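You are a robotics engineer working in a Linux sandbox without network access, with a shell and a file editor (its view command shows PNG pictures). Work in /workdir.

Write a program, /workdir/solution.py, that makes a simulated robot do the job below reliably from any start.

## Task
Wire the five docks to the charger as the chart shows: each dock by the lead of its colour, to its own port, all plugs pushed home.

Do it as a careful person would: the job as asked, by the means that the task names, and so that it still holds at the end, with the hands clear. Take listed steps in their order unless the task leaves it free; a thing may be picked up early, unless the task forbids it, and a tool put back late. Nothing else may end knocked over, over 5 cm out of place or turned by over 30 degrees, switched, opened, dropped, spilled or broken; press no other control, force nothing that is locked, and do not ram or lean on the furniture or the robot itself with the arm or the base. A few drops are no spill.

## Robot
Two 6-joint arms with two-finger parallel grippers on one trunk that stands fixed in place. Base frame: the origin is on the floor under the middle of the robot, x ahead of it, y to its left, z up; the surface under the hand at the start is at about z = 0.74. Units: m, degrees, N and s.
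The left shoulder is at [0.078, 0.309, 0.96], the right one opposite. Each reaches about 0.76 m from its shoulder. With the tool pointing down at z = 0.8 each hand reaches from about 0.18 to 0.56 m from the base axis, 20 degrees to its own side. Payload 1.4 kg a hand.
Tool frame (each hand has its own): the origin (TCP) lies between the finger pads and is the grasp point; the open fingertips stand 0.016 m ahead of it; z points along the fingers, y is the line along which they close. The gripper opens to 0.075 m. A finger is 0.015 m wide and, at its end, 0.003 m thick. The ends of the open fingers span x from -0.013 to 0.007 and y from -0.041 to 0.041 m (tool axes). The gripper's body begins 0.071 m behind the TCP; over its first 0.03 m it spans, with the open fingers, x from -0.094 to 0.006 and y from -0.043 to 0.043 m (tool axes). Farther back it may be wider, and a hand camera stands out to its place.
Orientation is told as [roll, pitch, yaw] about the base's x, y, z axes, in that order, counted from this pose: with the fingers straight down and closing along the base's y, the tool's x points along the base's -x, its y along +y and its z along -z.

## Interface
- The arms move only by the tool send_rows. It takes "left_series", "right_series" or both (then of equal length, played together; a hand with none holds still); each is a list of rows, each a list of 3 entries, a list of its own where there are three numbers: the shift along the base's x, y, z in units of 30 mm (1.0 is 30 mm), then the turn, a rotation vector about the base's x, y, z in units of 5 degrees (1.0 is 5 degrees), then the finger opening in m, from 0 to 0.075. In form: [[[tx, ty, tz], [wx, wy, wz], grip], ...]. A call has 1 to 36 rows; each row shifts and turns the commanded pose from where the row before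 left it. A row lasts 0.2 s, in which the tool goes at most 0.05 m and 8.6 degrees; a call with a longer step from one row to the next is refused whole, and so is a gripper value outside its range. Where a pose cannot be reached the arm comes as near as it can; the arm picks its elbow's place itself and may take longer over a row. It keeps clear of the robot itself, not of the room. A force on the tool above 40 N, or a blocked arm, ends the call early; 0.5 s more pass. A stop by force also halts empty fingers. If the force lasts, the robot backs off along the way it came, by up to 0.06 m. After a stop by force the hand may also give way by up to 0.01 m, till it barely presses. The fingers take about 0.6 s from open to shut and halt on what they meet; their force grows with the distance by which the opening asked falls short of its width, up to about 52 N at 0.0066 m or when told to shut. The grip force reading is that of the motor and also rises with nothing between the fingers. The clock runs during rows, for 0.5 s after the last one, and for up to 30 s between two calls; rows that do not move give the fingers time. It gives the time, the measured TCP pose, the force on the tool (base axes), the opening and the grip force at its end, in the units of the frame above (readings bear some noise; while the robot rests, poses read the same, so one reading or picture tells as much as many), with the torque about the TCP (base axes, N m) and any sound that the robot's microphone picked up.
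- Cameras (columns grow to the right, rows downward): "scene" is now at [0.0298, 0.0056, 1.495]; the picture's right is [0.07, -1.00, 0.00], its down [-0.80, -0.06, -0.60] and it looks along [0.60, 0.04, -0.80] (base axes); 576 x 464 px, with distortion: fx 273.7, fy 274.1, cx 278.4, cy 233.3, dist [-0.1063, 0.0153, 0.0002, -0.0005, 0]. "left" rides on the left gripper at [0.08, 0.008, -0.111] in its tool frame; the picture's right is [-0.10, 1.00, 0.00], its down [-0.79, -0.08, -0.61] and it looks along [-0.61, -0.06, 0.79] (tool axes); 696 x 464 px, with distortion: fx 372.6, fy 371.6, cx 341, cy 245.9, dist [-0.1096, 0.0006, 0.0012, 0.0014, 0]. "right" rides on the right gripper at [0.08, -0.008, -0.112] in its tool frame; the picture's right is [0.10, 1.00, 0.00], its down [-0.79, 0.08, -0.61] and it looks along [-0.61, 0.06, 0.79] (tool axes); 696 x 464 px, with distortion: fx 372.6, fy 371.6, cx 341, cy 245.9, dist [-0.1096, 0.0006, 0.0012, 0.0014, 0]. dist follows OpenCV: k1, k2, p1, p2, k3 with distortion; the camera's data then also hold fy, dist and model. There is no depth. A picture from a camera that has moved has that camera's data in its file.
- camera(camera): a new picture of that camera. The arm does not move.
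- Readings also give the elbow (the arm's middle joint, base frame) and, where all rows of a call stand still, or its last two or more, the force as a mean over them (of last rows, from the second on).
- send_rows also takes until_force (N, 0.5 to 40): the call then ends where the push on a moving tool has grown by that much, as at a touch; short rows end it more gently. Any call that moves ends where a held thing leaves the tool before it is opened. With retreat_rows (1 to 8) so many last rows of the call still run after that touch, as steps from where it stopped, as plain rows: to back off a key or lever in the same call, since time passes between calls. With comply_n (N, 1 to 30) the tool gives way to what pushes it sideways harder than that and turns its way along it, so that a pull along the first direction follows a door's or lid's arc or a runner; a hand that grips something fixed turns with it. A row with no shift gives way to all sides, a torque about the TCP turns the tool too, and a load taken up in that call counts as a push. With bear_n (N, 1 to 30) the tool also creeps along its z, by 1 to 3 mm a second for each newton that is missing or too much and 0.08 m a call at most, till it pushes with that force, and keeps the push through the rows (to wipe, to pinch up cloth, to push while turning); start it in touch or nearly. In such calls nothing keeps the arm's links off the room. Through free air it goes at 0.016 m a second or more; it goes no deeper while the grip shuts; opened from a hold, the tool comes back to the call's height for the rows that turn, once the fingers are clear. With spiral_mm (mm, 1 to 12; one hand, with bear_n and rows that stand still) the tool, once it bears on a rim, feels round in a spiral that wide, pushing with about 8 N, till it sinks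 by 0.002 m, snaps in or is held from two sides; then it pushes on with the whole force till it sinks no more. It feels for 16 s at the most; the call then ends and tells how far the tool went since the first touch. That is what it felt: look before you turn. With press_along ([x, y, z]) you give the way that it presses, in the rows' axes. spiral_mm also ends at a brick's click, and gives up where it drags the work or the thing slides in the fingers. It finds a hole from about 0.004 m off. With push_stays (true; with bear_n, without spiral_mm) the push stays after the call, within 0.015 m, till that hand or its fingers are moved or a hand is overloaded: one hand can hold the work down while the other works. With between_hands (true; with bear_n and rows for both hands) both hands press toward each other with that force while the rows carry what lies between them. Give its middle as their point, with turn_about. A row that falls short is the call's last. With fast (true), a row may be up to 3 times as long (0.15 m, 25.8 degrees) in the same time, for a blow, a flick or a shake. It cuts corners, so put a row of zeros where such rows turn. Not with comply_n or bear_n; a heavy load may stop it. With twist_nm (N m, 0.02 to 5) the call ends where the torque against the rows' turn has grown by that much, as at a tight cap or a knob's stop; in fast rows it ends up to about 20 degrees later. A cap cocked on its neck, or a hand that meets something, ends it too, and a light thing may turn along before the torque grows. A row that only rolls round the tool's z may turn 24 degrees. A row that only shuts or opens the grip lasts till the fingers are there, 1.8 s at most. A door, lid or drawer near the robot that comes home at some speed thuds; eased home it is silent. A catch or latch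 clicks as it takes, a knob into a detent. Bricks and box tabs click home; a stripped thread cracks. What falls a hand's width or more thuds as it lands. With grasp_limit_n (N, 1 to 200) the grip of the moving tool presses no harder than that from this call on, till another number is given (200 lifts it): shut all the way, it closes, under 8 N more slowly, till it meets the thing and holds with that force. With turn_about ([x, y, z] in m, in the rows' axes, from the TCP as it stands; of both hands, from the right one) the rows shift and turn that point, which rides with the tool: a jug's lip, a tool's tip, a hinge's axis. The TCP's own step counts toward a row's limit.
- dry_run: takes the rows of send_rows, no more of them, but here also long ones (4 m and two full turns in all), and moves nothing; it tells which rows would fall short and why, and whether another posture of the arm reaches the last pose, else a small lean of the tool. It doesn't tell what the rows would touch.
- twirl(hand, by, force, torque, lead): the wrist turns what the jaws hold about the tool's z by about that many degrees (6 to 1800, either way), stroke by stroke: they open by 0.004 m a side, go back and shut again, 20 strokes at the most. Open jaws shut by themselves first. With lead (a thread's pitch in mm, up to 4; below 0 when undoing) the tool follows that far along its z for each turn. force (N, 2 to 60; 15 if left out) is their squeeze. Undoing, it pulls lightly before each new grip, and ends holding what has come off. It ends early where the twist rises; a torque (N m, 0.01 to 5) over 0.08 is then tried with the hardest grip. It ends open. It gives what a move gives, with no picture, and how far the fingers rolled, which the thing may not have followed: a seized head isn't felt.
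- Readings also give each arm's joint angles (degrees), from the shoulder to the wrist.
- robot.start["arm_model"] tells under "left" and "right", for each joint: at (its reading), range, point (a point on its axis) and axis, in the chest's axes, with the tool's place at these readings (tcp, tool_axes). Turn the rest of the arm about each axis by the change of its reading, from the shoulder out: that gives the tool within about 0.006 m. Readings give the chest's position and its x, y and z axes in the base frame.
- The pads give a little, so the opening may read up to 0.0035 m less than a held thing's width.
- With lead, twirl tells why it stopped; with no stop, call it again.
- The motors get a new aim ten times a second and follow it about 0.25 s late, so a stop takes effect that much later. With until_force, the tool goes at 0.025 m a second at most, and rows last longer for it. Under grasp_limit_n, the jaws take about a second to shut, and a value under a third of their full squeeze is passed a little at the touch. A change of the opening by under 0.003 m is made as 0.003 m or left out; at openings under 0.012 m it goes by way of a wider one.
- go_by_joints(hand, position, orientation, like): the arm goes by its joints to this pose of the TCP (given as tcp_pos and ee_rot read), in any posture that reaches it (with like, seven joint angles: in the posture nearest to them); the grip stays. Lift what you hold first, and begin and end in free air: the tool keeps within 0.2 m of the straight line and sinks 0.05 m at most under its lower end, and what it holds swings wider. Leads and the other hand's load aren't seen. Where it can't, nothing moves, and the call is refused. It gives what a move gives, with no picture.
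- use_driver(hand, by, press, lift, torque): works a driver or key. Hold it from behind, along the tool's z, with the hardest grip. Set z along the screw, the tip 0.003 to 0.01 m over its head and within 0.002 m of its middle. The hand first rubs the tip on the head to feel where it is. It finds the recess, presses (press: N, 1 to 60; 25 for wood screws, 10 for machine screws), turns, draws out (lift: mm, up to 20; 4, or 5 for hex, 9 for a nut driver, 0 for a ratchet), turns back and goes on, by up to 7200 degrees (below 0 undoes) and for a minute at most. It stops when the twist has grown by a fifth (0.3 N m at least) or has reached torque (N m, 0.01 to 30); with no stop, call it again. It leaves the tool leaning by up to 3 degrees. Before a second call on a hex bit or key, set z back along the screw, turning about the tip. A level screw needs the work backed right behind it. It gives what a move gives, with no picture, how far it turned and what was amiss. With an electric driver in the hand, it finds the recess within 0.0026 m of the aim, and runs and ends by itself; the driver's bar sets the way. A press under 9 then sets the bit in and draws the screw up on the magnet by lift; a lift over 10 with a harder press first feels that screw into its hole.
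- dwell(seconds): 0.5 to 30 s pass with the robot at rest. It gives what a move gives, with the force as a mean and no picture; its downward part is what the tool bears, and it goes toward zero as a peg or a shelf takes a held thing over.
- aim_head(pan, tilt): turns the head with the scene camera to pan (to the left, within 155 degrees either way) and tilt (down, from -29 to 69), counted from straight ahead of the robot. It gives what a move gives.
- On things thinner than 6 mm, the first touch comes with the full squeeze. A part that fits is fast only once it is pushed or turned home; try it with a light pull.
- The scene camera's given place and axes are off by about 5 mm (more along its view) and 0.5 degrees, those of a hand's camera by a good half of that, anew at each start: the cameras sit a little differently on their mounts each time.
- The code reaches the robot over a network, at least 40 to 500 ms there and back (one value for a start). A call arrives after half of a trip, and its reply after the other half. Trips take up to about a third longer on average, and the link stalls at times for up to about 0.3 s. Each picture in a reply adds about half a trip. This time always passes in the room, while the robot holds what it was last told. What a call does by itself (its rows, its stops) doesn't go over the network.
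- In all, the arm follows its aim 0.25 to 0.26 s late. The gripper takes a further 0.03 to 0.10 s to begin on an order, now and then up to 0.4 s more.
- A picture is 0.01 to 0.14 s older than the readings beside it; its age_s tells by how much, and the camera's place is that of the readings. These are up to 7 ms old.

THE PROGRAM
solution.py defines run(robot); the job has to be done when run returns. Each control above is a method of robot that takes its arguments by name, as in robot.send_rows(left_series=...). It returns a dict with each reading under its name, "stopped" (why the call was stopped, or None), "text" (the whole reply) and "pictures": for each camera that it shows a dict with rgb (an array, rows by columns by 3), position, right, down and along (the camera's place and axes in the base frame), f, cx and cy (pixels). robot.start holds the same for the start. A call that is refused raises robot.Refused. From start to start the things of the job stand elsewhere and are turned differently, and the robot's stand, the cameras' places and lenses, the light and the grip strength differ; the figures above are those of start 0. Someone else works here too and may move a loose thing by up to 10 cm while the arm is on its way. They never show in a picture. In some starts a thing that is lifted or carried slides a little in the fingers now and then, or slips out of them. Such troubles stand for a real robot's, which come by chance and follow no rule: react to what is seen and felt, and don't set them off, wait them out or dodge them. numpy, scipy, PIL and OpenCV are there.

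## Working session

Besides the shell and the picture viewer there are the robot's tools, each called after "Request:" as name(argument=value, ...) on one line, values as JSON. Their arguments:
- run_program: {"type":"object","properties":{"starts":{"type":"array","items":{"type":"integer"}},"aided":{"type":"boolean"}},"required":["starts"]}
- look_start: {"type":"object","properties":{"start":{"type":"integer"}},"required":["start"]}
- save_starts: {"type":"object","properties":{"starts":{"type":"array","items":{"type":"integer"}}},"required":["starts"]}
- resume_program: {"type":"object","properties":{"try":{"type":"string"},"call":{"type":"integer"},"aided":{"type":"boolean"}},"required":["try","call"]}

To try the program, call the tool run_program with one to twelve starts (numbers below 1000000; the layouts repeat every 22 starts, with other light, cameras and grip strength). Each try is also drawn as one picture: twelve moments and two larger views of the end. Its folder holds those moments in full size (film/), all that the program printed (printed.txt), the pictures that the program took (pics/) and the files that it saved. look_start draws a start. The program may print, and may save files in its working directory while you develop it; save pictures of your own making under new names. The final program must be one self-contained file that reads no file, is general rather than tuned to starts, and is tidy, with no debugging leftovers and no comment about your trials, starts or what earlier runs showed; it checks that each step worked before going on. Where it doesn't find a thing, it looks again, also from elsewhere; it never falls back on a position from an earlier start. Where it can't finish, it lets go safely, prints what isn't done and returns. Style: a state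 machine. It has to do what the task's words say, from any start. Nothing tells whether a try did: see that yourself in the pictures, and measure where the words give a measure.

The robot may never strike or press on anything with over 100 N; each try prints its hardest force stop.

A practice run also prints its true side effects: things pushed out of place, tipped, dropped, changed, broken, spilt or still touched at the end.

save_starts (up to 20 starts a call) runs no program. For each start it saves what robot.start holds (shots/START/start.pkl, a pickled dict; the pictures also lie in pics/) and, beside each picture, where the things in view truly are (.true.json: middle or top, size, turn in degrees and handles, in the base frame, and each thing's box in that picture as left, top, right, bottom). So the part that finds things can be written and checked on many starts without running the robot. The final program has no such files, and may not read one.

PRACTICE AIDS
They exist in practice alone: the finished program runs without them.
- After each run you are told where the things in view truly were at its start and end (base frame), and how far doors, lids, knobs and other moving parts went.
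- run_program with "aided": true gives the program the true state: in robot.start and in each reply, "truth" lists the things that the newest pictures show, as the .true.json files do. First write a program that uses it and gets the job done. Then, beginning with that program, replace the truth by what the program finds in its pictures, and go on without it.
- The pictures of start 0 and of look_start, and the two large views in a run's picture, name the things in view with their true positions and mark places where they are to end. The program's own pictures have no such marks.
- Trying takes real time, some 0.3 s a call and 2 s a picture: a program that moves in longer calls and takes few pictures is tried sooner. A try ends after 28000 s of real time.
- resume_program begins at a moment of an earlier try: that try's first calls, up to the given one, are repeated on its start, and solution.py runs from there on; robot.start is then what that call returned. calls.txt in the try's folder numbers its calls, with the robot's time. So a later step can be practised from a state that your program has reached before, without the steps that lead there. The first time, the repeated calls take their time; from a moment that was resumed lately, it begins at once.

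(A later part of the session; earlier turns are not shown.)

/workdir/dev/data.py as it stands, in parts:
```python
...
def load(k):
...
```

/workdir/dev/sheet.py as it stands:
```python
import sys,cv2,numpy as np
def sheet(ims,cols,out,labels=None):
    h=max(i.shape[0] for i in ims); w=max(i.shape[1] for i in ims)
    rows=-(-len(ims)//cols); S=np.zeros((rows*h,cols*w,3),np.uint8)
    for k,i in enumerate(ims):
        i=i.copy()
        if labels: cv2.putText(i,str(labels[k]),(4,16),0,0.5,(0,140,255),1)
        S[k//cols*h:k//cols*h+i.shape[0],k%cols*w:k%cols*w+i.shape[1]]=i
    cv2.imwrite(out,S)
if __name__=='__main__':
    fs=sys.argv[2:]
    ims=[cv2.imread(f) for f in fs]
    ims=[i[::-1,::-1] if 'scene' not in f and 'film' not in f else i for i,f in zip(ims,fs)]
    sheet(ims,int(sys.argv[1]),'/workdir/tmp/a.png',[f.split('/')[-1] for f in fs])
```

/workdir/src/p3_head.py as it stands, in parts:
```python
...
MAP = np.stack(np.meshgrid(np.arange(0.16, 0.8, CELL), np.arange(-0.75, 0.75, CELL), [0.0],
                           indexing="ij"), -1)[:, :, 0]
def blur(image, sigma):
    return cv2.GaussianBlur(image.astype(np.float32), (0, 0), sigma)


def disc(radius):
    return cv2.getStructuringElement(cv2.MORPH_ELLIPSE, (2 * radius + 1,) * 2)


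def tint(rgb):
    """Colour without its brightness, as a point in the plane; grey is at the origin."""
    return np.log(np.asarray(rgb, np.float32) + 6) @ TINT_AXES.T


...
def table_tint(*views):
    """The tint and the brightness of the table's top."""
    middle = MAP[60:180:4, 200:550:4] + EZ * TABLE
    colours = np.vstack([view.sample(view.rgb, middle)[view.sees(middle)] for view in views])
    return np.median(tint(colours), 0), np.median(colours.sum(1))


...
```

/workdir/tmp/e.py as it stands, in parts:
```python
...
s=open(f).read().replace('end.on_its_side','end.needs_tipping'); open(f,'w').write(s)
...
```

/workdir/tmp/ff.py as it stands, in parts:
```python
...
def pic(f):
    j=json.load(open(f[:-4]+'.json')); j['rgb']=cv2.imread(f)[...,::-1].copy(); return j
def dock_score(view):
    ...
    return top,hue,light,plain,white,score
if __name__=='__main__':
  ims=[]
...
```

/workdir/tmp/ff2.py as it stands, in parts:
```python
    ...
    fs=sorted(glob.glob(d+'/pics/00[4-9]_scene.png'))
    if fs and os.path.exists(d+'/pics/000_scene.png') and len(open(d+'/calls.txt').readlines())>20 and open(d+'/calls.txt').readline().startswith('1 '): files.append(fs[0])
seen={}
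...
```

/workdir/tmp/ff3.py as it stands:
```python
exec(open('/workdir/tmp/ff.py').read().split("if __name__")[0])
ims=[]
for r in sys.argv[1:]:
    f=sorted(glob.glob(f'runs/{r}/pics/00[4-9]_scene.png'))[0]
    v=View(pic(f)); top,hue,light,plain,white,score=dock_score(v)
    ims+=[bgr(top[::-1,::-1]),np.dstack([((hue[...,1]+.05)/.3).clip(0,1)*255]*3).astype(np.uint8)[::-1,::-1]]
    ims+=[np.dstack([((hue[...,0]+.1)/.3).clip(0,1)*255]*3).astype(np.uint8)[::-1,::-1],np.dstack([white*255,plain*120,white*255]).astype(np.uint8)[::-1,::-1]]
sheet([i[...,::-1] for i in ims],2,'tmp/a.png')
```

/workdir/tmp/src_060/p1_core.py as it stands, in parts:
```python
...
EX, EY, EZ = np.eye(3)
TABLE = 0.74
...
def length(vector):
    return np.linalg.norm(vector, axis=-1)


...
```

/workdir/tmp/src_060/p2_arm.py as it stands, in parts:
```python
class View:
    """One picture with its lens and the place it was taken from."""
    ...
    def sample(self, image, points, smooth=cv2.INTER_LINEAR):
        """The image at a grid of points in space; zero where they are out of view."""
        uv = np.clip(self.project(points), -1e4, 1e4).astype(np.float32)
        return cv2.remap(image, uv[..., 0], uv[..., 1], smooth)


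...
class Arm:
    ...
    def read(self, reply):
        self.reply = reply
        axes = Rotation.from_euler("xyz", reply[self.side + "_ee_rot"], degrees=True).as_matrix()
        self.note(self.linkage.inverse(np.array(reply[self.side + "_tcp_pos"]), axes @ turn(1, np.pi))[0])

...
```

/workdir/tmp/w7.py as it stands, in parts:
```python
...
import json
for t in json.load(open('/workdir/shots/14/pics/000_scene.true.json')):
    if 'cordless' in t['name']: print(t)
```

```bash
cd /workdir && cat dev/data.py | head -60; cat tmp/surv.py; ls runs/061_start308/pics | head -40; ls shots 2>/dev/null | wc -l; ls shots | tr '\n' ' '
```

```text
import pickle,sys,glob,os
for f in sorted(glob.glob('/workdir/src/p*.py')): exec(compile(open(f).read(),f,'exec'))
sys.path.insert(0,'/workdir/dev')
from sheet import sheet
np.set_printoptions(precision=4,suppress=True,linewidth=200)
LAY=pickle.load(open('/workdir/tmp/lay.pkl','rb'))
STARTS=[1,2,3,4,6,8,9,10,13,17]
class Fake:
    def __init__(s,start): s.start=start
def load(k):
    D=pickle.load(open(f'/workdir/runs/024_start{k}/data.pkl','rb')); out=dict(scene=[],left=[],right=[],d=D['d'],start=D['start'])
    out['arms']={s:Arm(Fake(D['start']),s) for s in SIDES}
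    for s,tag,p in D['log']:
        p['rgb']=cv2.imdecode(p['rgb'],1)
        if s=='scene': v=View(p)
        else:
            v=View.__new__(View); v.__dict__.update(p); out['arms'][s].place(v)
        v.tag=tag; out[s].append(v)
    return out
def bgr(a): return np.ascontiguousarray(a[...,::-1])
def loadlog(run):
    D=pickle.load(open(f'/workdir/runs/{run}/log.pkl','rb'))
    D['arms']={s:Arm(Fake(D['start']),s) for s in SIDES}
    for s in SIDES: D['arms'][s].model=D['models'][s]
    D['eye']={}
    for k,e in D.get('eyes',{}).items():
        D['eye'][k]=Eye.__new__(Eye); D['eye'][k].__dict__.update(e)
    def mk(d):
        p=Plug.__new__(Plug); p.thick=THICK; p.__dict__.update(d); return p
    for r in D['log']:
        v=View.__new__(View); v.__dict__.update(r['view']); v.rgb=cv2.imdecode(v.rgb,1); r['side']=v.arm; v.arm=D['arms'].get(v.arm); r.setdefault('held',r.get('what')=='hold'); r['view']=v
        for k in('guess','plug'):
            if k in r: r[k]=mk(r[k])
    return D
def crop(v,point,half=60,z=4,img=None,plugs=()):
    img=v.rgb if img is None else img
    c=v.project(point).round().astype(int)
    M=np.array([[z,0,-z*(c[0]-half)],[0,z,-z*(c[1]-half)]],float)
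    out=cv2.warpAffine(img,M,(2*half*z,2*half*z),flags=cv2.INTER_CUBIC)
    out=bgr(out) if out.ndim==3 else cv2.cvtColor((out.clip(0,1)*255).astype(np.uint8),cv2.COLOR_GRAY2BGR)
    for p,col in plugs:
        for part in (SIGNS*np.array([BODY,p.width,THICK])/2,BOOT):
            uv=(v.project(p.centre+part@p.axes.T)-c+half)*z
            cv2.polylines(out,[cv2.convexHull(uv.round().astype(np.int32))],True,col,1)
    return out
import sys,glob
for r in sys.argv[1:]:
  for d in sorted(glob.glob(f'/workdir/runs/{r}_*')):
    L=[l.strip() for l in open(d+'/say.txt') if not l.startswith('--')]
    print(d[-8:],' ; '.join(L)[:330])
000_left.json
000_left.png
000_right.json
000_right.png
000_scene.json
000_scene.png
005_scene.json
005_scene.png
007_scene.json
007_scene.png
009_scene.json
009_scene.png
011_scene.json
011_scene.png
013_scene.json
013_scene.png
015_scene.json
015_scene.png
017_scene.json
017_scene.png
019_scene.json
019_scene.png
021_scene.json
021_scene.png
023_scene.json
023_scene.png
62
0 1 10 100 101 102 103 104 105 106 107 108 109 11 110 111 112 113 114 115 116 117 118 119 12 120 121 122 123 124 125 126 127 128 129 13 130 131 132 133 134 135 136 137 138 139 14 15 16 17 18 19 2 20 21 3 4 5 6 7 8 9 
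```

```bash
cd /workdir && python3 tmp/ff3.py 061_start308 060_start247 && python3 -c "
import cv2
a=cv2.imread('tmp/a.png'); print(a.shape); cv2.imwrite('tmp/a.png',a[...,::-1])"
```

```text
(1280, 1500, 3)
```

View /workdir/runs/061_start308/pics/005_scene.png

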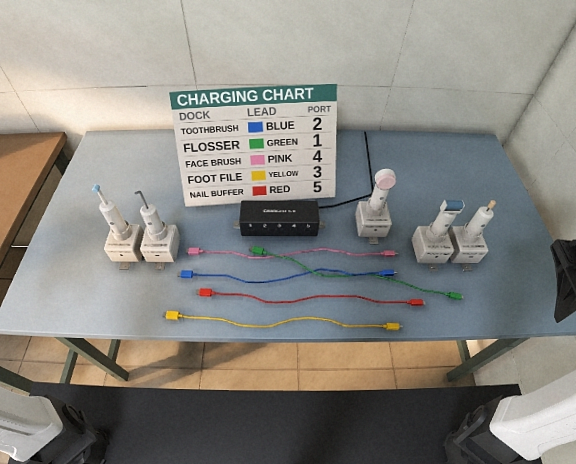

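View /workdir/tmp/a.png

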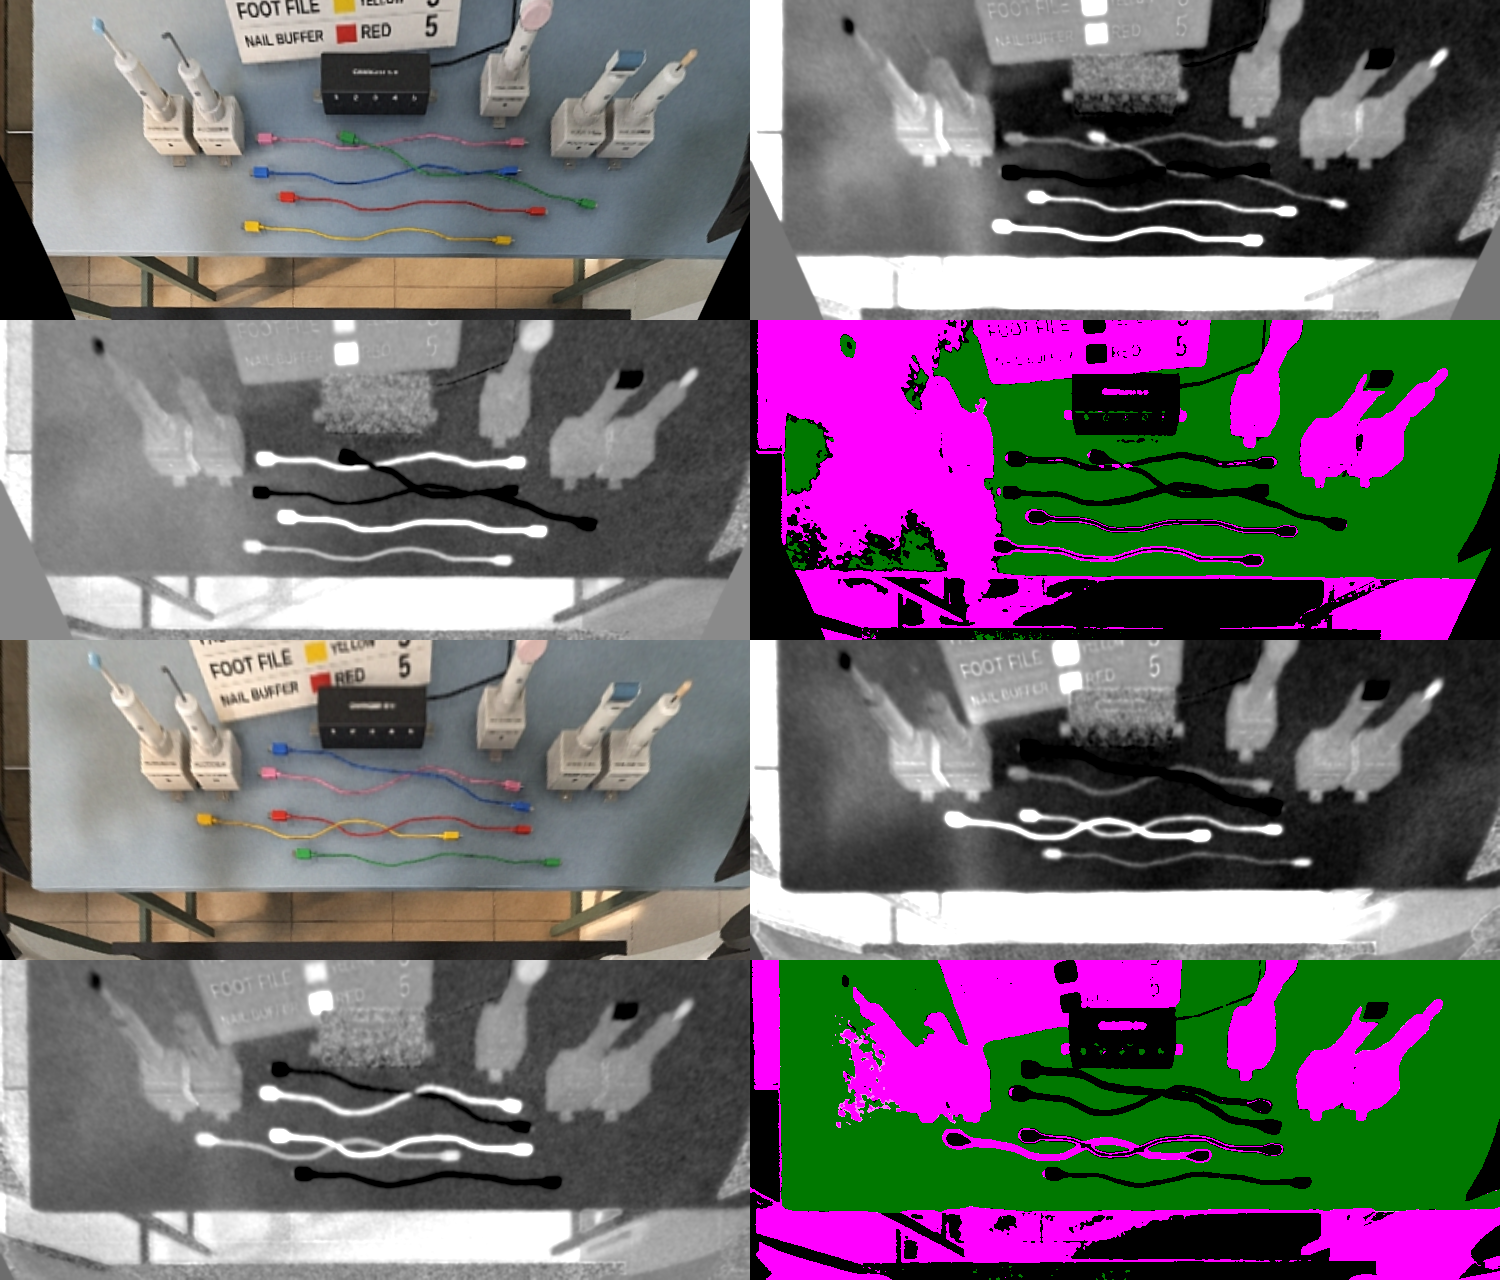

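Request:
save_starts(starts=[400,401,402,403,404,405,406,407,408,409,410,411,412,413,414,415,416,417,418,419])

```text
shots/400: start.pkl, pics/000_scene.true.json, pics/000_right.true.json, pics/000_left.true.json
shots/401: start.pkl, pics/000_scene.true.json, pics/000_right.true.json, pics/000_left.true.json
shots/402: start.pkl, pics/000_scene.true.json, pics/000_right.true.json, pics/000_left.true.json
shots/403: start.pkl, pics/000_scene.true.json, pics/000_right.true.json, pics/000_left.true.json
shots/404: start.pkl, pics/000_scene.true.json, pics/000_right.true.json, pics/000_left.true.json
shots/405: start.pkl, pics/000_scene.true.json, pics/000_right.true.json, pics/000_left.true.json
shots/406: start.pkl, pics/000_scene.true.json, pics/000_right.true.json, pics/000_left.true.json
shots/407: start.pkl, pics/000_scene.true.json, pics/000_right.true.json, pics/000_left.true.json
shots/408: start.pkl, pics/000_scene.true.json, pics/000_right.true.json, pics/000_left.true.json
shots/409: start.pkl, pics/000_scene.true.json, pics/000_right.true.json, pics/000_left.true.json
shots/410: start.pkl, pics/000_scene.true.json, pics/000_right.true.json, pics/000_left.true.json
shots/411: start.pkl, pics/000_scene.true.json, pics/000_right.true.json, pics/000_left.true.json
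shots/412: start.pkl, pics/000_scene.true.json, pics/000_right.true.json, pics/000_left.true.json
shots/413: start.pkl, pics/000_scene.true.json, pics/000_right.true.json, pics/000_left.true.json
shots/414: start.pkl, pics/000_scene.true.json, pics/000_right.true.json, pics/000_left.true.json
shots/415: start.pkl, pics/000_scene.true.json, pics/000_right.true.json, pics/000_left.true.json
shots/416: start.pkl, pics/000_scene.true.json, pics/000_right.true.json, pics/000_left.true.json
shots/417: start.pkl, pics/000_scene.true.json, pics/000_right.true.json, pics/000_left.true.json
shots/418: start.pkl, pics/000_scene.true.json, pics/000_right.true.json, pics/000_left.true.json
shots/419: start.pkl, pics/000_scene.true.json, pics/000_right.true.json, pics/000_left.true.json
```

Request:
save_starts(starts=[420,421,422,423,424,425,426,427,428,429,430,431,432,433,434,435,436,437,438,439])

```text
shots/420: start.pkl, pics/000_scene.true.json, pics/000_right.true.json, pics/000_left.true.json
shots/421: start.pkl, pics/000_scene.true.json, pics/000_right.true.json, pics/000_left.true.json
shots/422: start.pkl, pics/000_scene.true.json, pics/000_right.true.json, pics/000_left.true.json
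shots/423: start.pkl, pics/000_scene.true.json, pics/000_right.true.json, pics/000_left.true.json
shots/424: start.pkl, pics/000_scene.true.json, pics/000_right.true.json, pics/000_left.true.json
shots/425: start.pkl, pics/000_scene.true.json, pics/000_right.true.json, pics/000_left.true.json
shots/426: start.pkl, pics/000_scene.true.json, pics/000_right.true.json, pics/000_left.true.json
shots/427: start.pkl, pics/000_scene.true.json, pics/000_right.true.json, pics/000_left.true.json
shots/428: start.pkl, pics/000_scene.true.json, pics/000_right.true.json, pics/000_left.true.json
shots/429: start.pkl, pics/000_scene.true.json, pics/000_right.true.json, pics/000_left.true.json
shots/430: start.pkl, pics/000_scene.true.json, pics/000_right.true.json, pics/000_left.true.json
shots/431: start.pkl, pics/000_scene.true.json, pics/000_right.true.json, pics/000_left.true.json
shots/432: start.pkl, pics/000_scene.true.json, pics/000_right.true.json, pics/000_left.true.json
shots/433: start.pkl, pics/000_scene.true.json, pics/000_right.true.json, pics/000_left.true.json
shots/434: start.pkl, pics/000_scene.true.json, pics/000_right.true.json, pics/000_left.true.json
shots/435: start.pkl, pics/000_scene.true.json, pics/000_right.true.json, pics/000_left.true.json
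shots/436: start.pkl, pics/000_scene.true.json, pics/000_right.true.json, pics/000_left.true.json
shots/437: start.pkl, pics/000_scene.true.json, pics/000_right.true.json, pics/000_left.true.json
shots/438: start.pkl, pics/000_scene.true.json, pics/000_right.true.json, pics/000_left.true.json
shots/439: start.pkl, pics/000_scene.true.json, pics/000_right.true.json, pics/000_left.true.json
```

Request:
save_starts(starts=[440,441,442,443,444,445,446,447,448,449,450,451,452,453,454,455,456,457,458,459])

```text
shots/440: start.pkl, pics/000_scene.true.json, pics/000_right.true.json, pics/000_left.true.json
shots/441: start.pkl, pics/000_scene.true.json, pics/000_right.true.json, pics/000_left.true.json
shots/442: start.pkl, pics/000_scene.true.json, pics/000_right.true.json, pics/000_left.true.json
shots/443: start.pkl, pics/000_scene.true.json, pics/000_right.true.json, pics/000_left.true.json
shots/444: start.pkl, pics/000_scene.true.json, pics/000_right.true.json, pics/000_left.true.json
shots/445: start.pkl, pics/000_scene.true.json, pics/000_right.true.json, pics/000_left.true.json
shots/446: start.pkl, pics/000_scene.true.json, pics/000_right.true.json, pics/000_left.true.json
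shots/447: start.pkl, pics/000_scene.true.json, pics/000_right.true.json, pics/000_left.true.json
shots/448: start.pkl, pics/000_scene.true.json, pics/000_right.true.json, pics/000_left.true.json
shots/449: start.pkl, pics/000_scene.true.json, pics/000_right.true.json, pics/000_left.true.json
shots/450: start.pkl, pics/000_scene.true.json, pics/000_right.true.json, pics/000_left.true.json
shots/451: start.pkl, pics/000_scene.true.json, pics/000_right.true.json, pics/000_left.true.json
shots/452: start.pkl, pics/000_scene.true.json, pics/000_right.true.json, pics/000_left.true.json
shots/453: start.pkl, pics/000_scene.true.json, pics/000_right.true.json, pics/000_left.true.json
shots/454: start.pkl, pics/000_scene.true.json, pics/000_right.true.json, pics/000_left.true.json
shots/455: start.pkl, pics/000_scene.true.json, pics/000_right.true.json, pics/000_left.true.json
shots/456: start.pkl, pics/000_scene.true.json, pics/000_right.true.json, pics/000_left.true.json
shots/457: start.pkl, pics/000_scene.true.json, pics/000_right.true.json, pics/000_left.true.json
shots/458: start.pkl, pics/000_scene.true.json, pics/000_right.true.json, pics/000_left.true.json
shots/459: start.pkl, pics/000_scene.true.json, pics/000_right.true.json, pics/000_left.true.json
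```

Request:
save_starts(starts=[460,461,462,463,464,465,466,467,468,469,470,471,472,473,474,475,476,477,478,479])

```text
shots/460: start.pkl, pics/000_scene.true.json, pics/000_right.true.json, pics/000_left.true.json
shots/461: start.pkl, pics/000_scene.true.json, pics/000_right.true.json, pics/000_left.true.json
shots/462: start.pkl, pics/000_scene.true.json, pics/000_right.true.json, pics/000_left.true.json
shots/463: start.pkl, pics/000_scene.true.json, pics/000_right.true.json, pics/000_left.true.json
shots/464: start.pkl, pics/000_scene.true.json, pics/000_right.true.json, pics/000_left.true.json
shots/465: start.pkl, pics/000_scene.true.json, pics/000_right.true.json, pics/000_left.true.json
shots/466: start.pkl, pics/000_scene.true.json, pics/000_right.true.json, pics/000_left.true.json
shots/467: start.pkl, pics/000_scene.true.json, pics/000_right.true.json, pics/000_left.true.json
shots/468: start.pkl, pics/000_scene.true.json, pics/000_right.true.json, pics/000_left.true.json
shots/469: start.pkl, pics/000_scene.true.json, pics/000_right.true.json, pics/000_left.true.json
shots/470: start.pkl, pics/000_scene.true.json, pics/000_right.true.json, pics/000_left.true.json
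shots/471: start.pkl, pics/000_scene.true.json, pics/000_right.true.json, pics/000_left.true.json
shots/472: start.pkl, pics/000_scene.true.json, pics/000_right.true.json, pics/000_left.true.json
shots/473: start.pkl, pics/000_scene.true.json, pics/000_right.true.json, pics/000_left.true.json
shots/474: start.pkl, pics/000_scene.true.json, pics/000_right.true.json, pics/000_left.true.json
shots/475: start.pkl, pics/000_scene.true.json, pics/000_right.true.json, pics/000_left.true.json
shots/476: start.pkl, pics/000_scene.true.json, pics/000_right.true.json, pics/000_left.true.json
shots/477: start.pkl, pics/000_scene.true.json, pics/000_right.true.json, pics/000_left.true.json
shots/478: start.pkl, pics/000_scene.true.json, pics/000_right.true.json, pics/000_left.true.json
shots/479: start.pkl, pics/000_scene.true.json, pics/000_right.true.json, pics/000_left.true.json
```

Request:
save_starts(starts=[480,481,482,483,484,485,486,487,488,489,490,491,492,493,494,495,496,497,498,499])

```text
shots/480: start.pkl, pics/000_scene.true.json, pics/000_right.true.json, pics/000_left.true.json
shots/481: start.pkl, pics/000_scene.true.json, pics/000_right.true.json, pics/000_left.true.json
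shots/482: start.pkl, pics/000_scene.true.json, pics/000_right.true.json, pics/000_left.true.json
shots/483: start.pkl, pics/000_scene.true.json, pics/000_right.true.json, pics/000_left.true.json
shots/484: start.pkl, pics/000_scene.true.json, pics/000_right.true.json, pics/000_left.true.json
shots/485: start.pkl, pics/000_scene.true.json, pics/000_right.true.json, pics/000_left.true.json
shots/486: start.pkl, pics/000_scene.true.json, pics/000_right.true.json, pics/000_left.true.json
shots/487: start.pkl, pics/000_scene.true.json, pics/000_right.true.json, pics/000_left.true.json
shots/488: start.pkl, pics/000_scene.true.json, pics/000_right.true.json, pics/000_left.true.json
shots/489: start.pkl, pics/000_scene.true.json, pics/000_right.true.json, pics/000_left.true.json
shots/490: start.pkl, pics/000_scene.true.json, pics/000_right.true.json, pics/000_left.true.json
shots/491: start.pkl, pics/000_scene.true.json, pics/000_right.true.json, pics/000_left.true.json
shots/492: start.pkl, pics/000_scene.true.json, pics/000_right.true.json, pics/000_left.true.json
shots/493: start.pkl, pics/000_scene.true.json, pics/000_right.true.json, pics/000_left.true.json
shots/494: start.pkl, pics/000_scene.true.json, pics/000_right.true.json, pics/000_left.true.json
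shots/495: start.pkl, pics/000_scene.true.json, pics/000_right.true.json, pics/000_left.true.json
shots/496: start.pkl, pics/000_scene.true.json, pics/000_right.true.json, pics/000_left.true.json
shots/497: start.pkl, pics/000_scene.true.json, pics/000_right.true.json, pics/000_left.true.json
shots/498: start.pkl, pics/000_scene.true.json, pics/000_right.true.json, pics/000_left.true.json
shots/499: start.pkl, pics/000_scene.true.json, pics/000_right.true.json, pics/000_left.true.json
```

```bash
cd /workdir && cat > tmp/sun.py <<'E'
exec(open('/workdir/tmp/ff.py').read().split("if __name__")[0])
R=[]
for d in sorted(glob.glob('shots/*'),key=lambda d:int(d[6:])):
    v=View(pic(d+'/pics/000_scene.png')); T=json.load(open(d+'/pics/000_scene.true.json'))
    if d=='shots/400': print(str(T)[:900])
    ground, bright = table_tint(v)
    top = v.sample(v.rgb, MAP + EZ * TABLE)
    hue=tint(blur(top,2))-ground
    ok=(length(hue-[0.04,0.1])<0.25)&(top.sum(-1)>0.5*bright)
    reg=(MAP[...,0]>0.24)&(MAP[...,0]<0.36)&(MAP[...,1]<0.6)&(MAP[...,1]>-0.5)
    w=(ok&reg).astype(np.float32)
    sm=blur(hue[...,1]*w,12)/(blur(w,12)+1e-3); g=(blur(w,12)>0.6)
    L=blur(top.sum(-1)*w,12)/(blur(w,12)+1e-3)/bright
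    R.append((np.percentile(sm[g],99),np.percentile(sm[g],1),L[g].max(),L[g].min(),bright,*ground,int(d[6:])))
R=np.array(R)
print(R[np.argsort(-R[:,0])[:12]]); print(R[np.argsort(R[:,1])[:5]]); print(R[np.argsort(R[:,4])][[0,1,2,-3,-2,-1]])
ks=list(R[np.argsort(-R[:,0])[:8],-1].astype(int))+list(R[np.argsort(R[:,1])[:2],-1].astype(int))+list(R[np.argsort(R[:,4])[[0,-1]],-1].astype(int))
ims=[]
for k in ks:
    a=cv2.imread(f'shots/{k}/pics/000_scene.png')[60:400].copy(); cv2.putText(a,str(k),(5,25),0,0.8,(0,0,255),2); ims.append(a)
sheet(ims,3,'tmp/a.png')
E
python3 tmp/sun.py
```

```text
{'time_s': 0.0, 'things': [{'name': 'blue lead', 'centre': [0.358, -0.039, 0.742], 'corners': [[0.355, 0.186, 0.745], [0.361, -0.264, 0.745], [0.361, -0.264, 0.745], [0.355, 0.186, 0.745]], 'top_z': 0.745, 'box': [168, 213, 345, 252]}, {'name': 'blue flat plug', 'centre': [0.354, 0.207, 0.745], 'size': [0.017, 0.011, 0.046], 'yaw': 1.0, 'tilt': 90, 'foot_top_z': [0.74, 0.751], 'box': [149, 248, 168, 257]}, {'name': 'blue small plug', 'centre': [0.361, -0.285, 0.745], 'size': [0.013, 0.011, 0.046], 'yaw': -179.0, 'tilt': 90, 'foot_top_z': [0.74, 0.751], 'box': [345, 208, 362, 216]}, {'name': 'green lead', 'centre': [0.263, -0.189, 0.742], 'corners': [[0.239, 0.034, 0.745], [0.285, -0.413, 0.745], [0.285, -0.413, 0.745], [0.239, 0.034, 0.745]], 'top_z': 0.745, 'box': [237, 227, 410, 284]}, {'name': 'green flat plug', 'centre': [0.237, 0.055, 0.745], 'size': [0.017, 0.011, 0.046], 'yaw': 7.
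[[  0.2873  -0.0123   1.3264   0.6505 321.      -0.0775  -0.0973   5.    ]
 [  0.2843  -0.0065   1.531    0.5576 392.      -0.0456  -0.0793 462.    ]
 [  0.2824  -0.018    1.3831   0.5851 278.      -0.0172  -0.015  110.    ]
 [  0.281   -0.004    1.4166   0.5708 334.      -0.0387  -0.0193 437.    ]
 [  0.276   -0.0055   1.5272   0.619  277.      -0.0653  -0.1088  14.    ]
 [  0.2759  -0.016    1.3911   0.6459 361.      -0.055   -0.024  423.    ]
 [  0.273   -0.0101   1.382    0.6431 286.      -0.0997  -0.1086 129.    ]
 [  0.2704  -0.0296   1.4706   0.6481 241.      -0.0764  -0.0847 451.    ]
 [  0.2689  -0.0074   1.4323   0.62   330.      -0.0717  -0.0947 132.    ]
 [  0.2678  -0.0063   1.3858   0.5417 353.5     -0.0566  -0.0768 112.    ]
 [  0.2677  -0.0036   1.4259   0.5593 278.      -0.1153  -0.1456 436.    ]
 [  0.2671  -0.0054   1.3691   0.586  386.      -0.0838  -0.0696 440.    ]]
[[  0.2234  -0.0815   1.2337   0.6138 448.       0.0041   0.0409  19.    ]
 [  0.1832  -0.064    1.6334   0.7441 388.      -0.0459  -0.0607 495.    ]
 [  0.2464  -0.0635   1.5749   0.5509 323.      -0.0259  -0.0118 121.    ]
 [  0.0862  -0.0602   1.4165   0.65   322.      -0.0211  -0.0386 477.    ]
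 [  0.0761  -0.0563   1.3201   0.7305 396.      -0.0376  -0.0749 125.    ]]
[[  0.2704  -0.0296   1.4706   0.6481 241.      -0.0764  -0.0847 451.    ]
 [  0.2631  -0.0255   1.5341   0.6204 266.      -0.0687  -0.1092 102.    ]
 [  0.2427  -0.0177   1.5784   0.5727 270.      -0.0643  -0.0593 406.    ]
 [  0.2234  -0.0815   1.2337   0.6138 448.       0.0041   0.0409  19.    ]
 [  0.2139  -0.0231   1.2871   0.6237 457.       0.0088   0.0033 464.    ]
 [  0.0954  -0.0277   1.2723   0.6693 507.      -0.0149  -0.0101 419.    ]]
```

View /workdir/tmp/a.png

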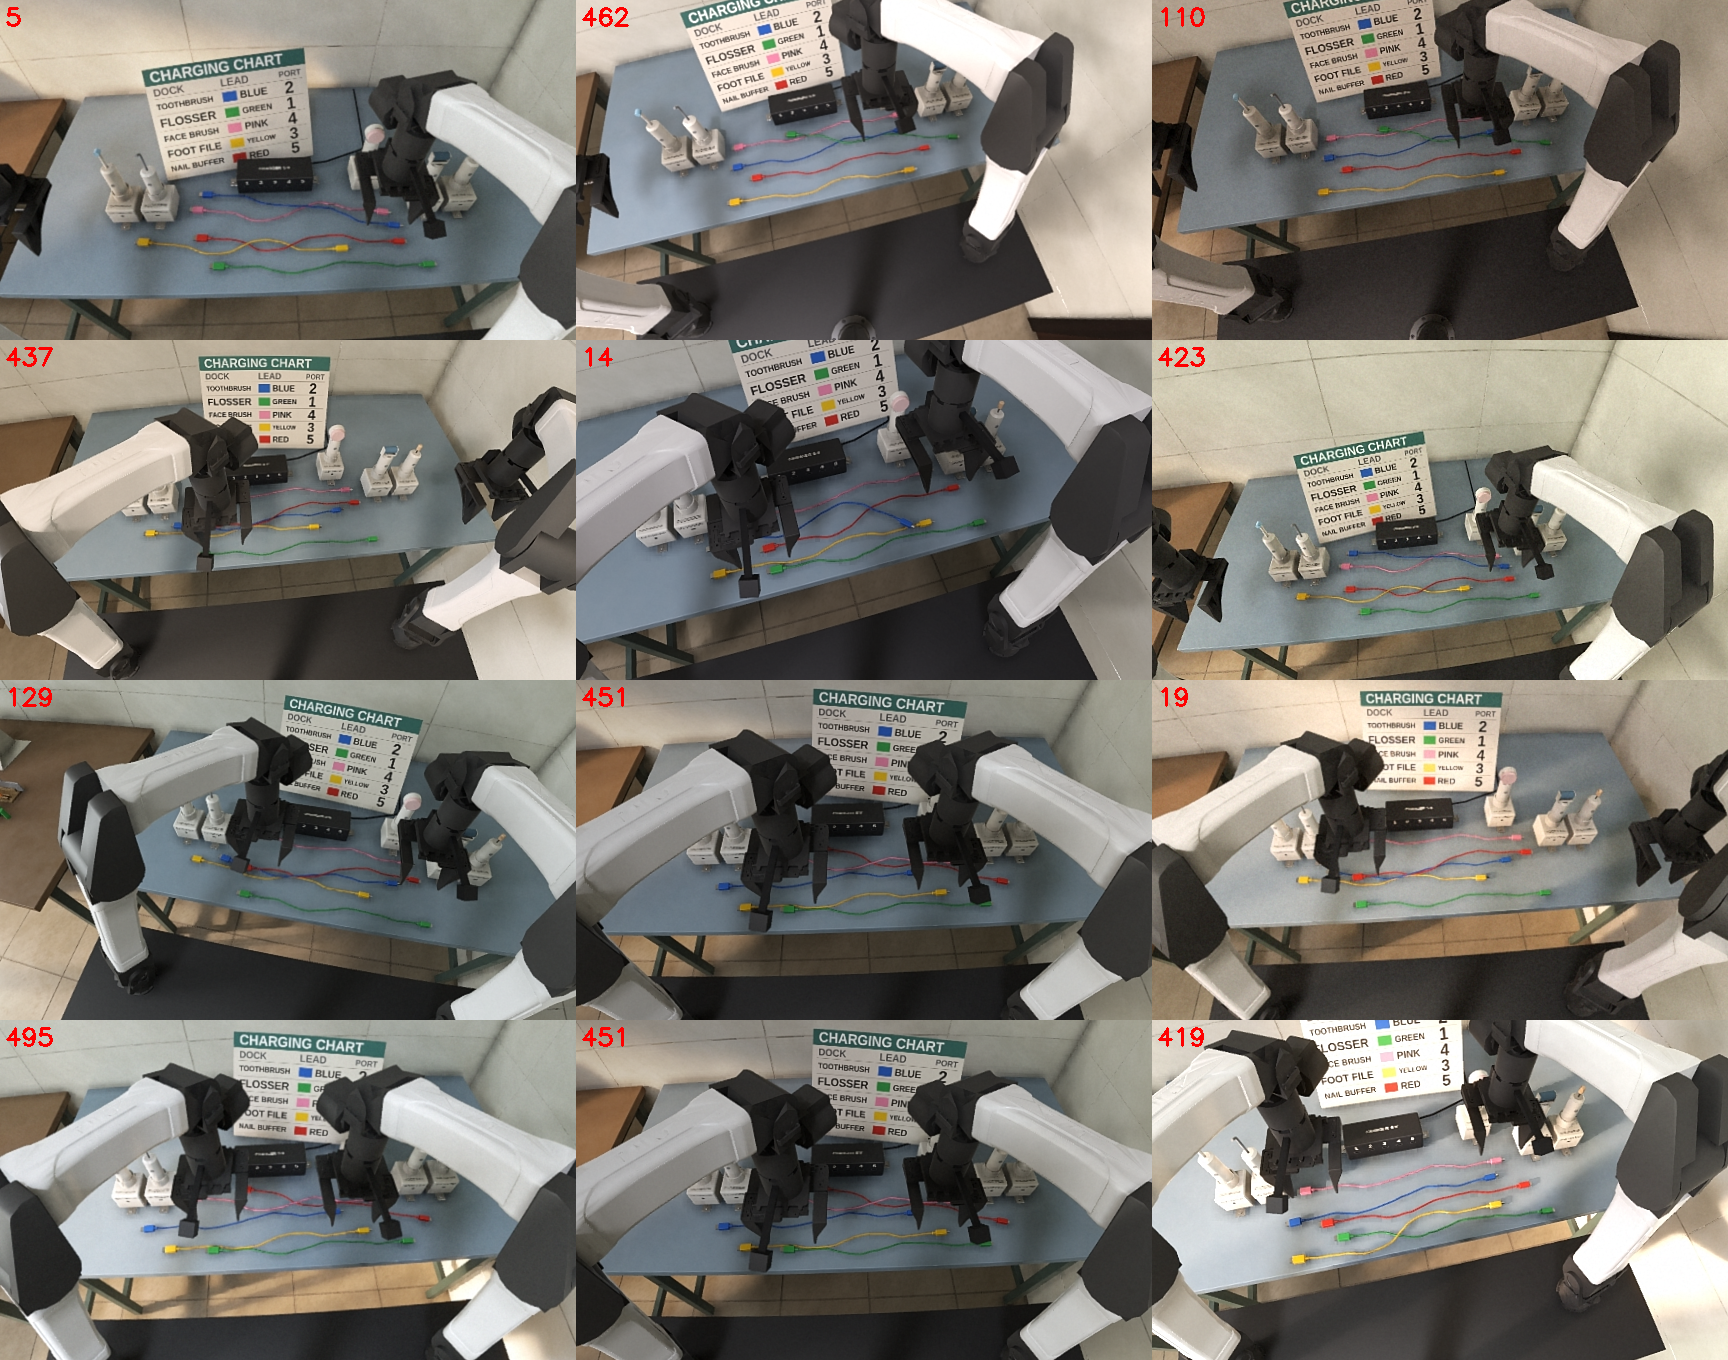

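```bash
cd /workdir && cat > tmp/sun2.py <<'E'
exec(open('/workdir/tmp/ff.py').read().split("if __name__")[0])
ims=[];B=[]
for d in sorted(glob.glob('shots/*'),key=lambda d:int(d[6:])):
    v=View(pic(d+'/pics/000_scene.png'))
    top = v.sample(v.rgb, MAP + EZ * TABLE)
    t=tint(blur(top,2)); s=top.sum(-1)
    reg=(MAP[...,0]>0.24)&(MAP[...,0]<0.6)&(abs(MAP[...,1])<0.5)&(s>200)
    g=np.percentile(t[reg][:,1],25)
    a=(((t[...,1]-g)+.05)/.3).clip(0,1)*255*(s>150)
    a=cv2.resize(a[::-1,::-1],(188,80),interpolation=cv2.INTER_AREA).astype(np.uint8)
    a=np.dstack([a]*3).copy(); cv2.putText(a,d[6:],(70,76),0,0.45,(0,0,255),1); ims.append(a)
    h=[View(pic(d+f'/pics/000_{s}.png')).rgb for s in ('left','right')]
    B.append((np.percentile(s[reg],50),(v.rgb.min(-1)>250).mean(),*[np.median(x.mean(-1)) for x in h],*[(x.max(-1)>253).mean() for x in h],int(d[6:])))
sheet(ims,9,'tmp/a.png')
B=np.array(B)
for c in range(6): print(c,B[np.argsort(B[:,c])[[0,1,2,-4,-3,-2,-1]]][:,[c,-1]].round(2).tolist())
E
python3 tmp/sun2.py
```

```text
0 [[277.0, 434.0], [278.0, 413.0], [280.0, 470.0], [427.0, 409.0], [433.0, 116.0], [445.0, 19.0], [513.0, 419.0]]
1 [[0.0, 3.0], [0.0, 6.0], [0.0, 5.0], [0.03, 17.0], [0.04, 1.0], [0.04, 415.0], [0.06, 419.0]]
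2 [[85.67, 498.0], [86.67, 413.0], [89.0, 466.0], [150.67, 139.0], [160.67, 116.0], [175.33, 103.0], [181.67, 427.0]]
3 [[69.0, 494.0], [85.0, 451.0], [87.67, 466.0], [144.67, 116.0], [148.0, 5.0], [148.67, 463.0], [153.0, 419.0]]
4 [[0.0, 1.0], [0.0, 3.0], [0.0, 13.0], [0.05, 411.0], [0.05, 116.0], [0.16, 103.0], [0.21, 427.0]]
5 [[0.0, 1.0], [0.0, 2.0], [0.0, 4.0], [0.02, 123.0], [0.02, 441.0], [0.06, 419.0], [0.06, 5.0]]
```

View /workdir/tmp/a.png

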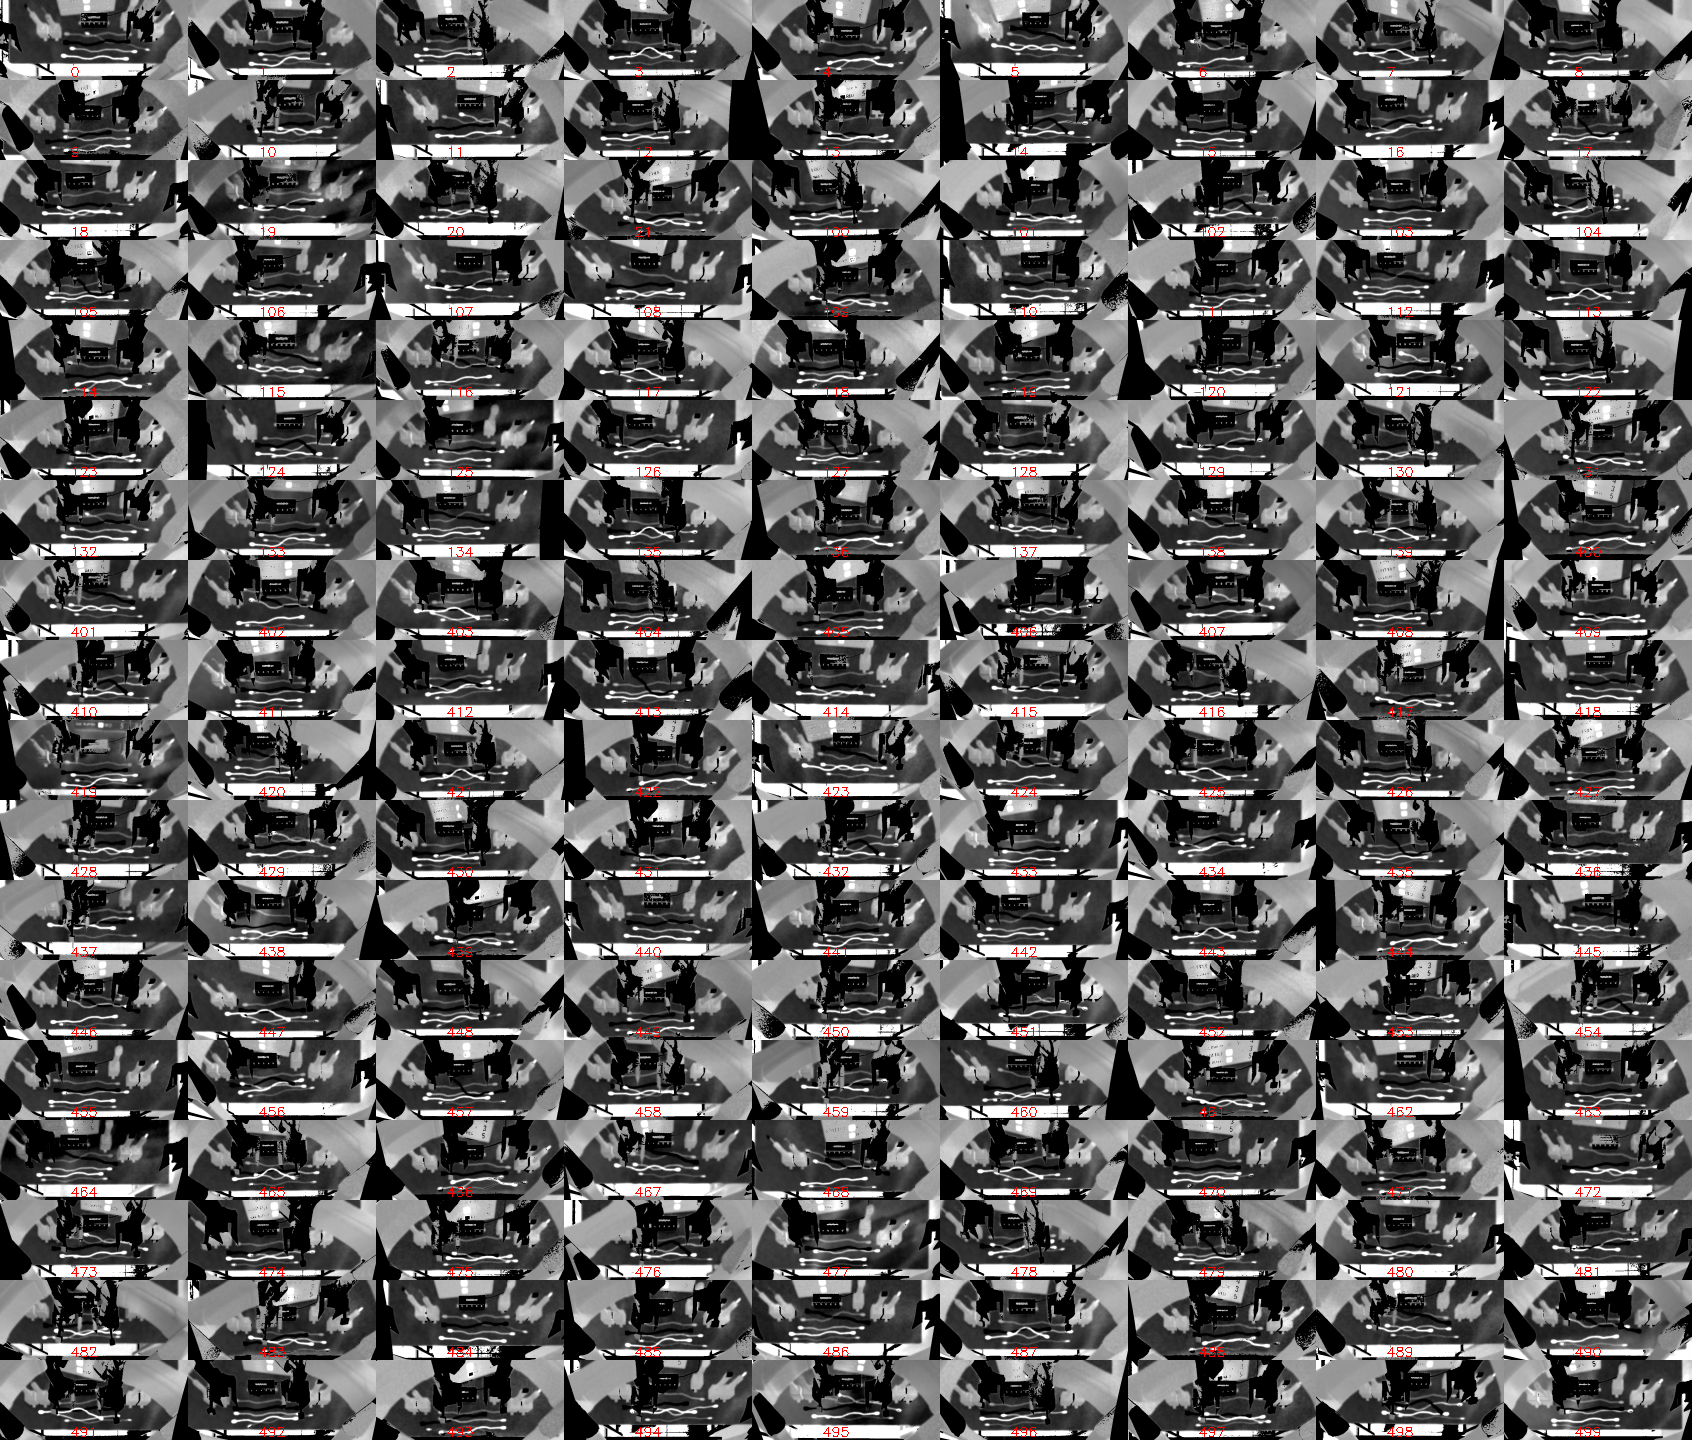

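```bash
cd /workdir && cat > tmp/lg.py <<'E'
exec(open('/workdir/tmp/ff.py').read().split("if __name__")[0])
import time
def bare_table(hue, lit, n=8, th=0.065, sg=12):
    ground = np.zeros_like(hue)
    for _ in range(n):
        bare = cv2.erode(((length(hue - ground) < th) & lit).astype(np.uint8), disc(2))
        ground = blur(hue * bare[..., None], sg) / (blur(bare, sg)[..., None] + 1e-3)
    return ground
if __name__=='__main__':
  ims=[]
  for r in sys.argv[1:]:
    f=sorted(glob.glob(f'runs/{r}/pics/00[4-9]_scene.png'))[0] if '_' in r else f'shots/{r}/pics/000_scene.png'
    v=View(pic(f)); top,hue,light,plain,white,score=dock_score(v)
    t=time.time(); g=bare_table(hue,light>0.4); print(time.time()-t)
    h=hue-g
    plain=(length(h)<0.08)&(light>0.4); white=(h[...,1]>0.08)&(length(h-[0.08,0.2])<0.2)&(light>0.45)
    G=lambda a:np.dstack([((a+.1)/.35).clip(0,1)*255]*3).astype(np.uint8)
    row=[G(hue[...,1]),G(g[...,1]),np.dstack([white*255,plain*120,white*255]).astype(np.uint8)]
    ims+=[cv2.resize(a[::-1,::-1],None,fx=.7,fy=.7,interpolation=cv2.INTER_AREA) for a in row]
  sheet(ims,3,'tmp/a.png')
E
python3 tmp/lg.py 061_start308 060_start247 419 19 464 125 477
```

```text
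0.2683603763580322
0.24389028549194336
0.23505783081054688
0.23936080932617188
0.24289941787719727
0.23888468742370605
0.24222207069396973
```

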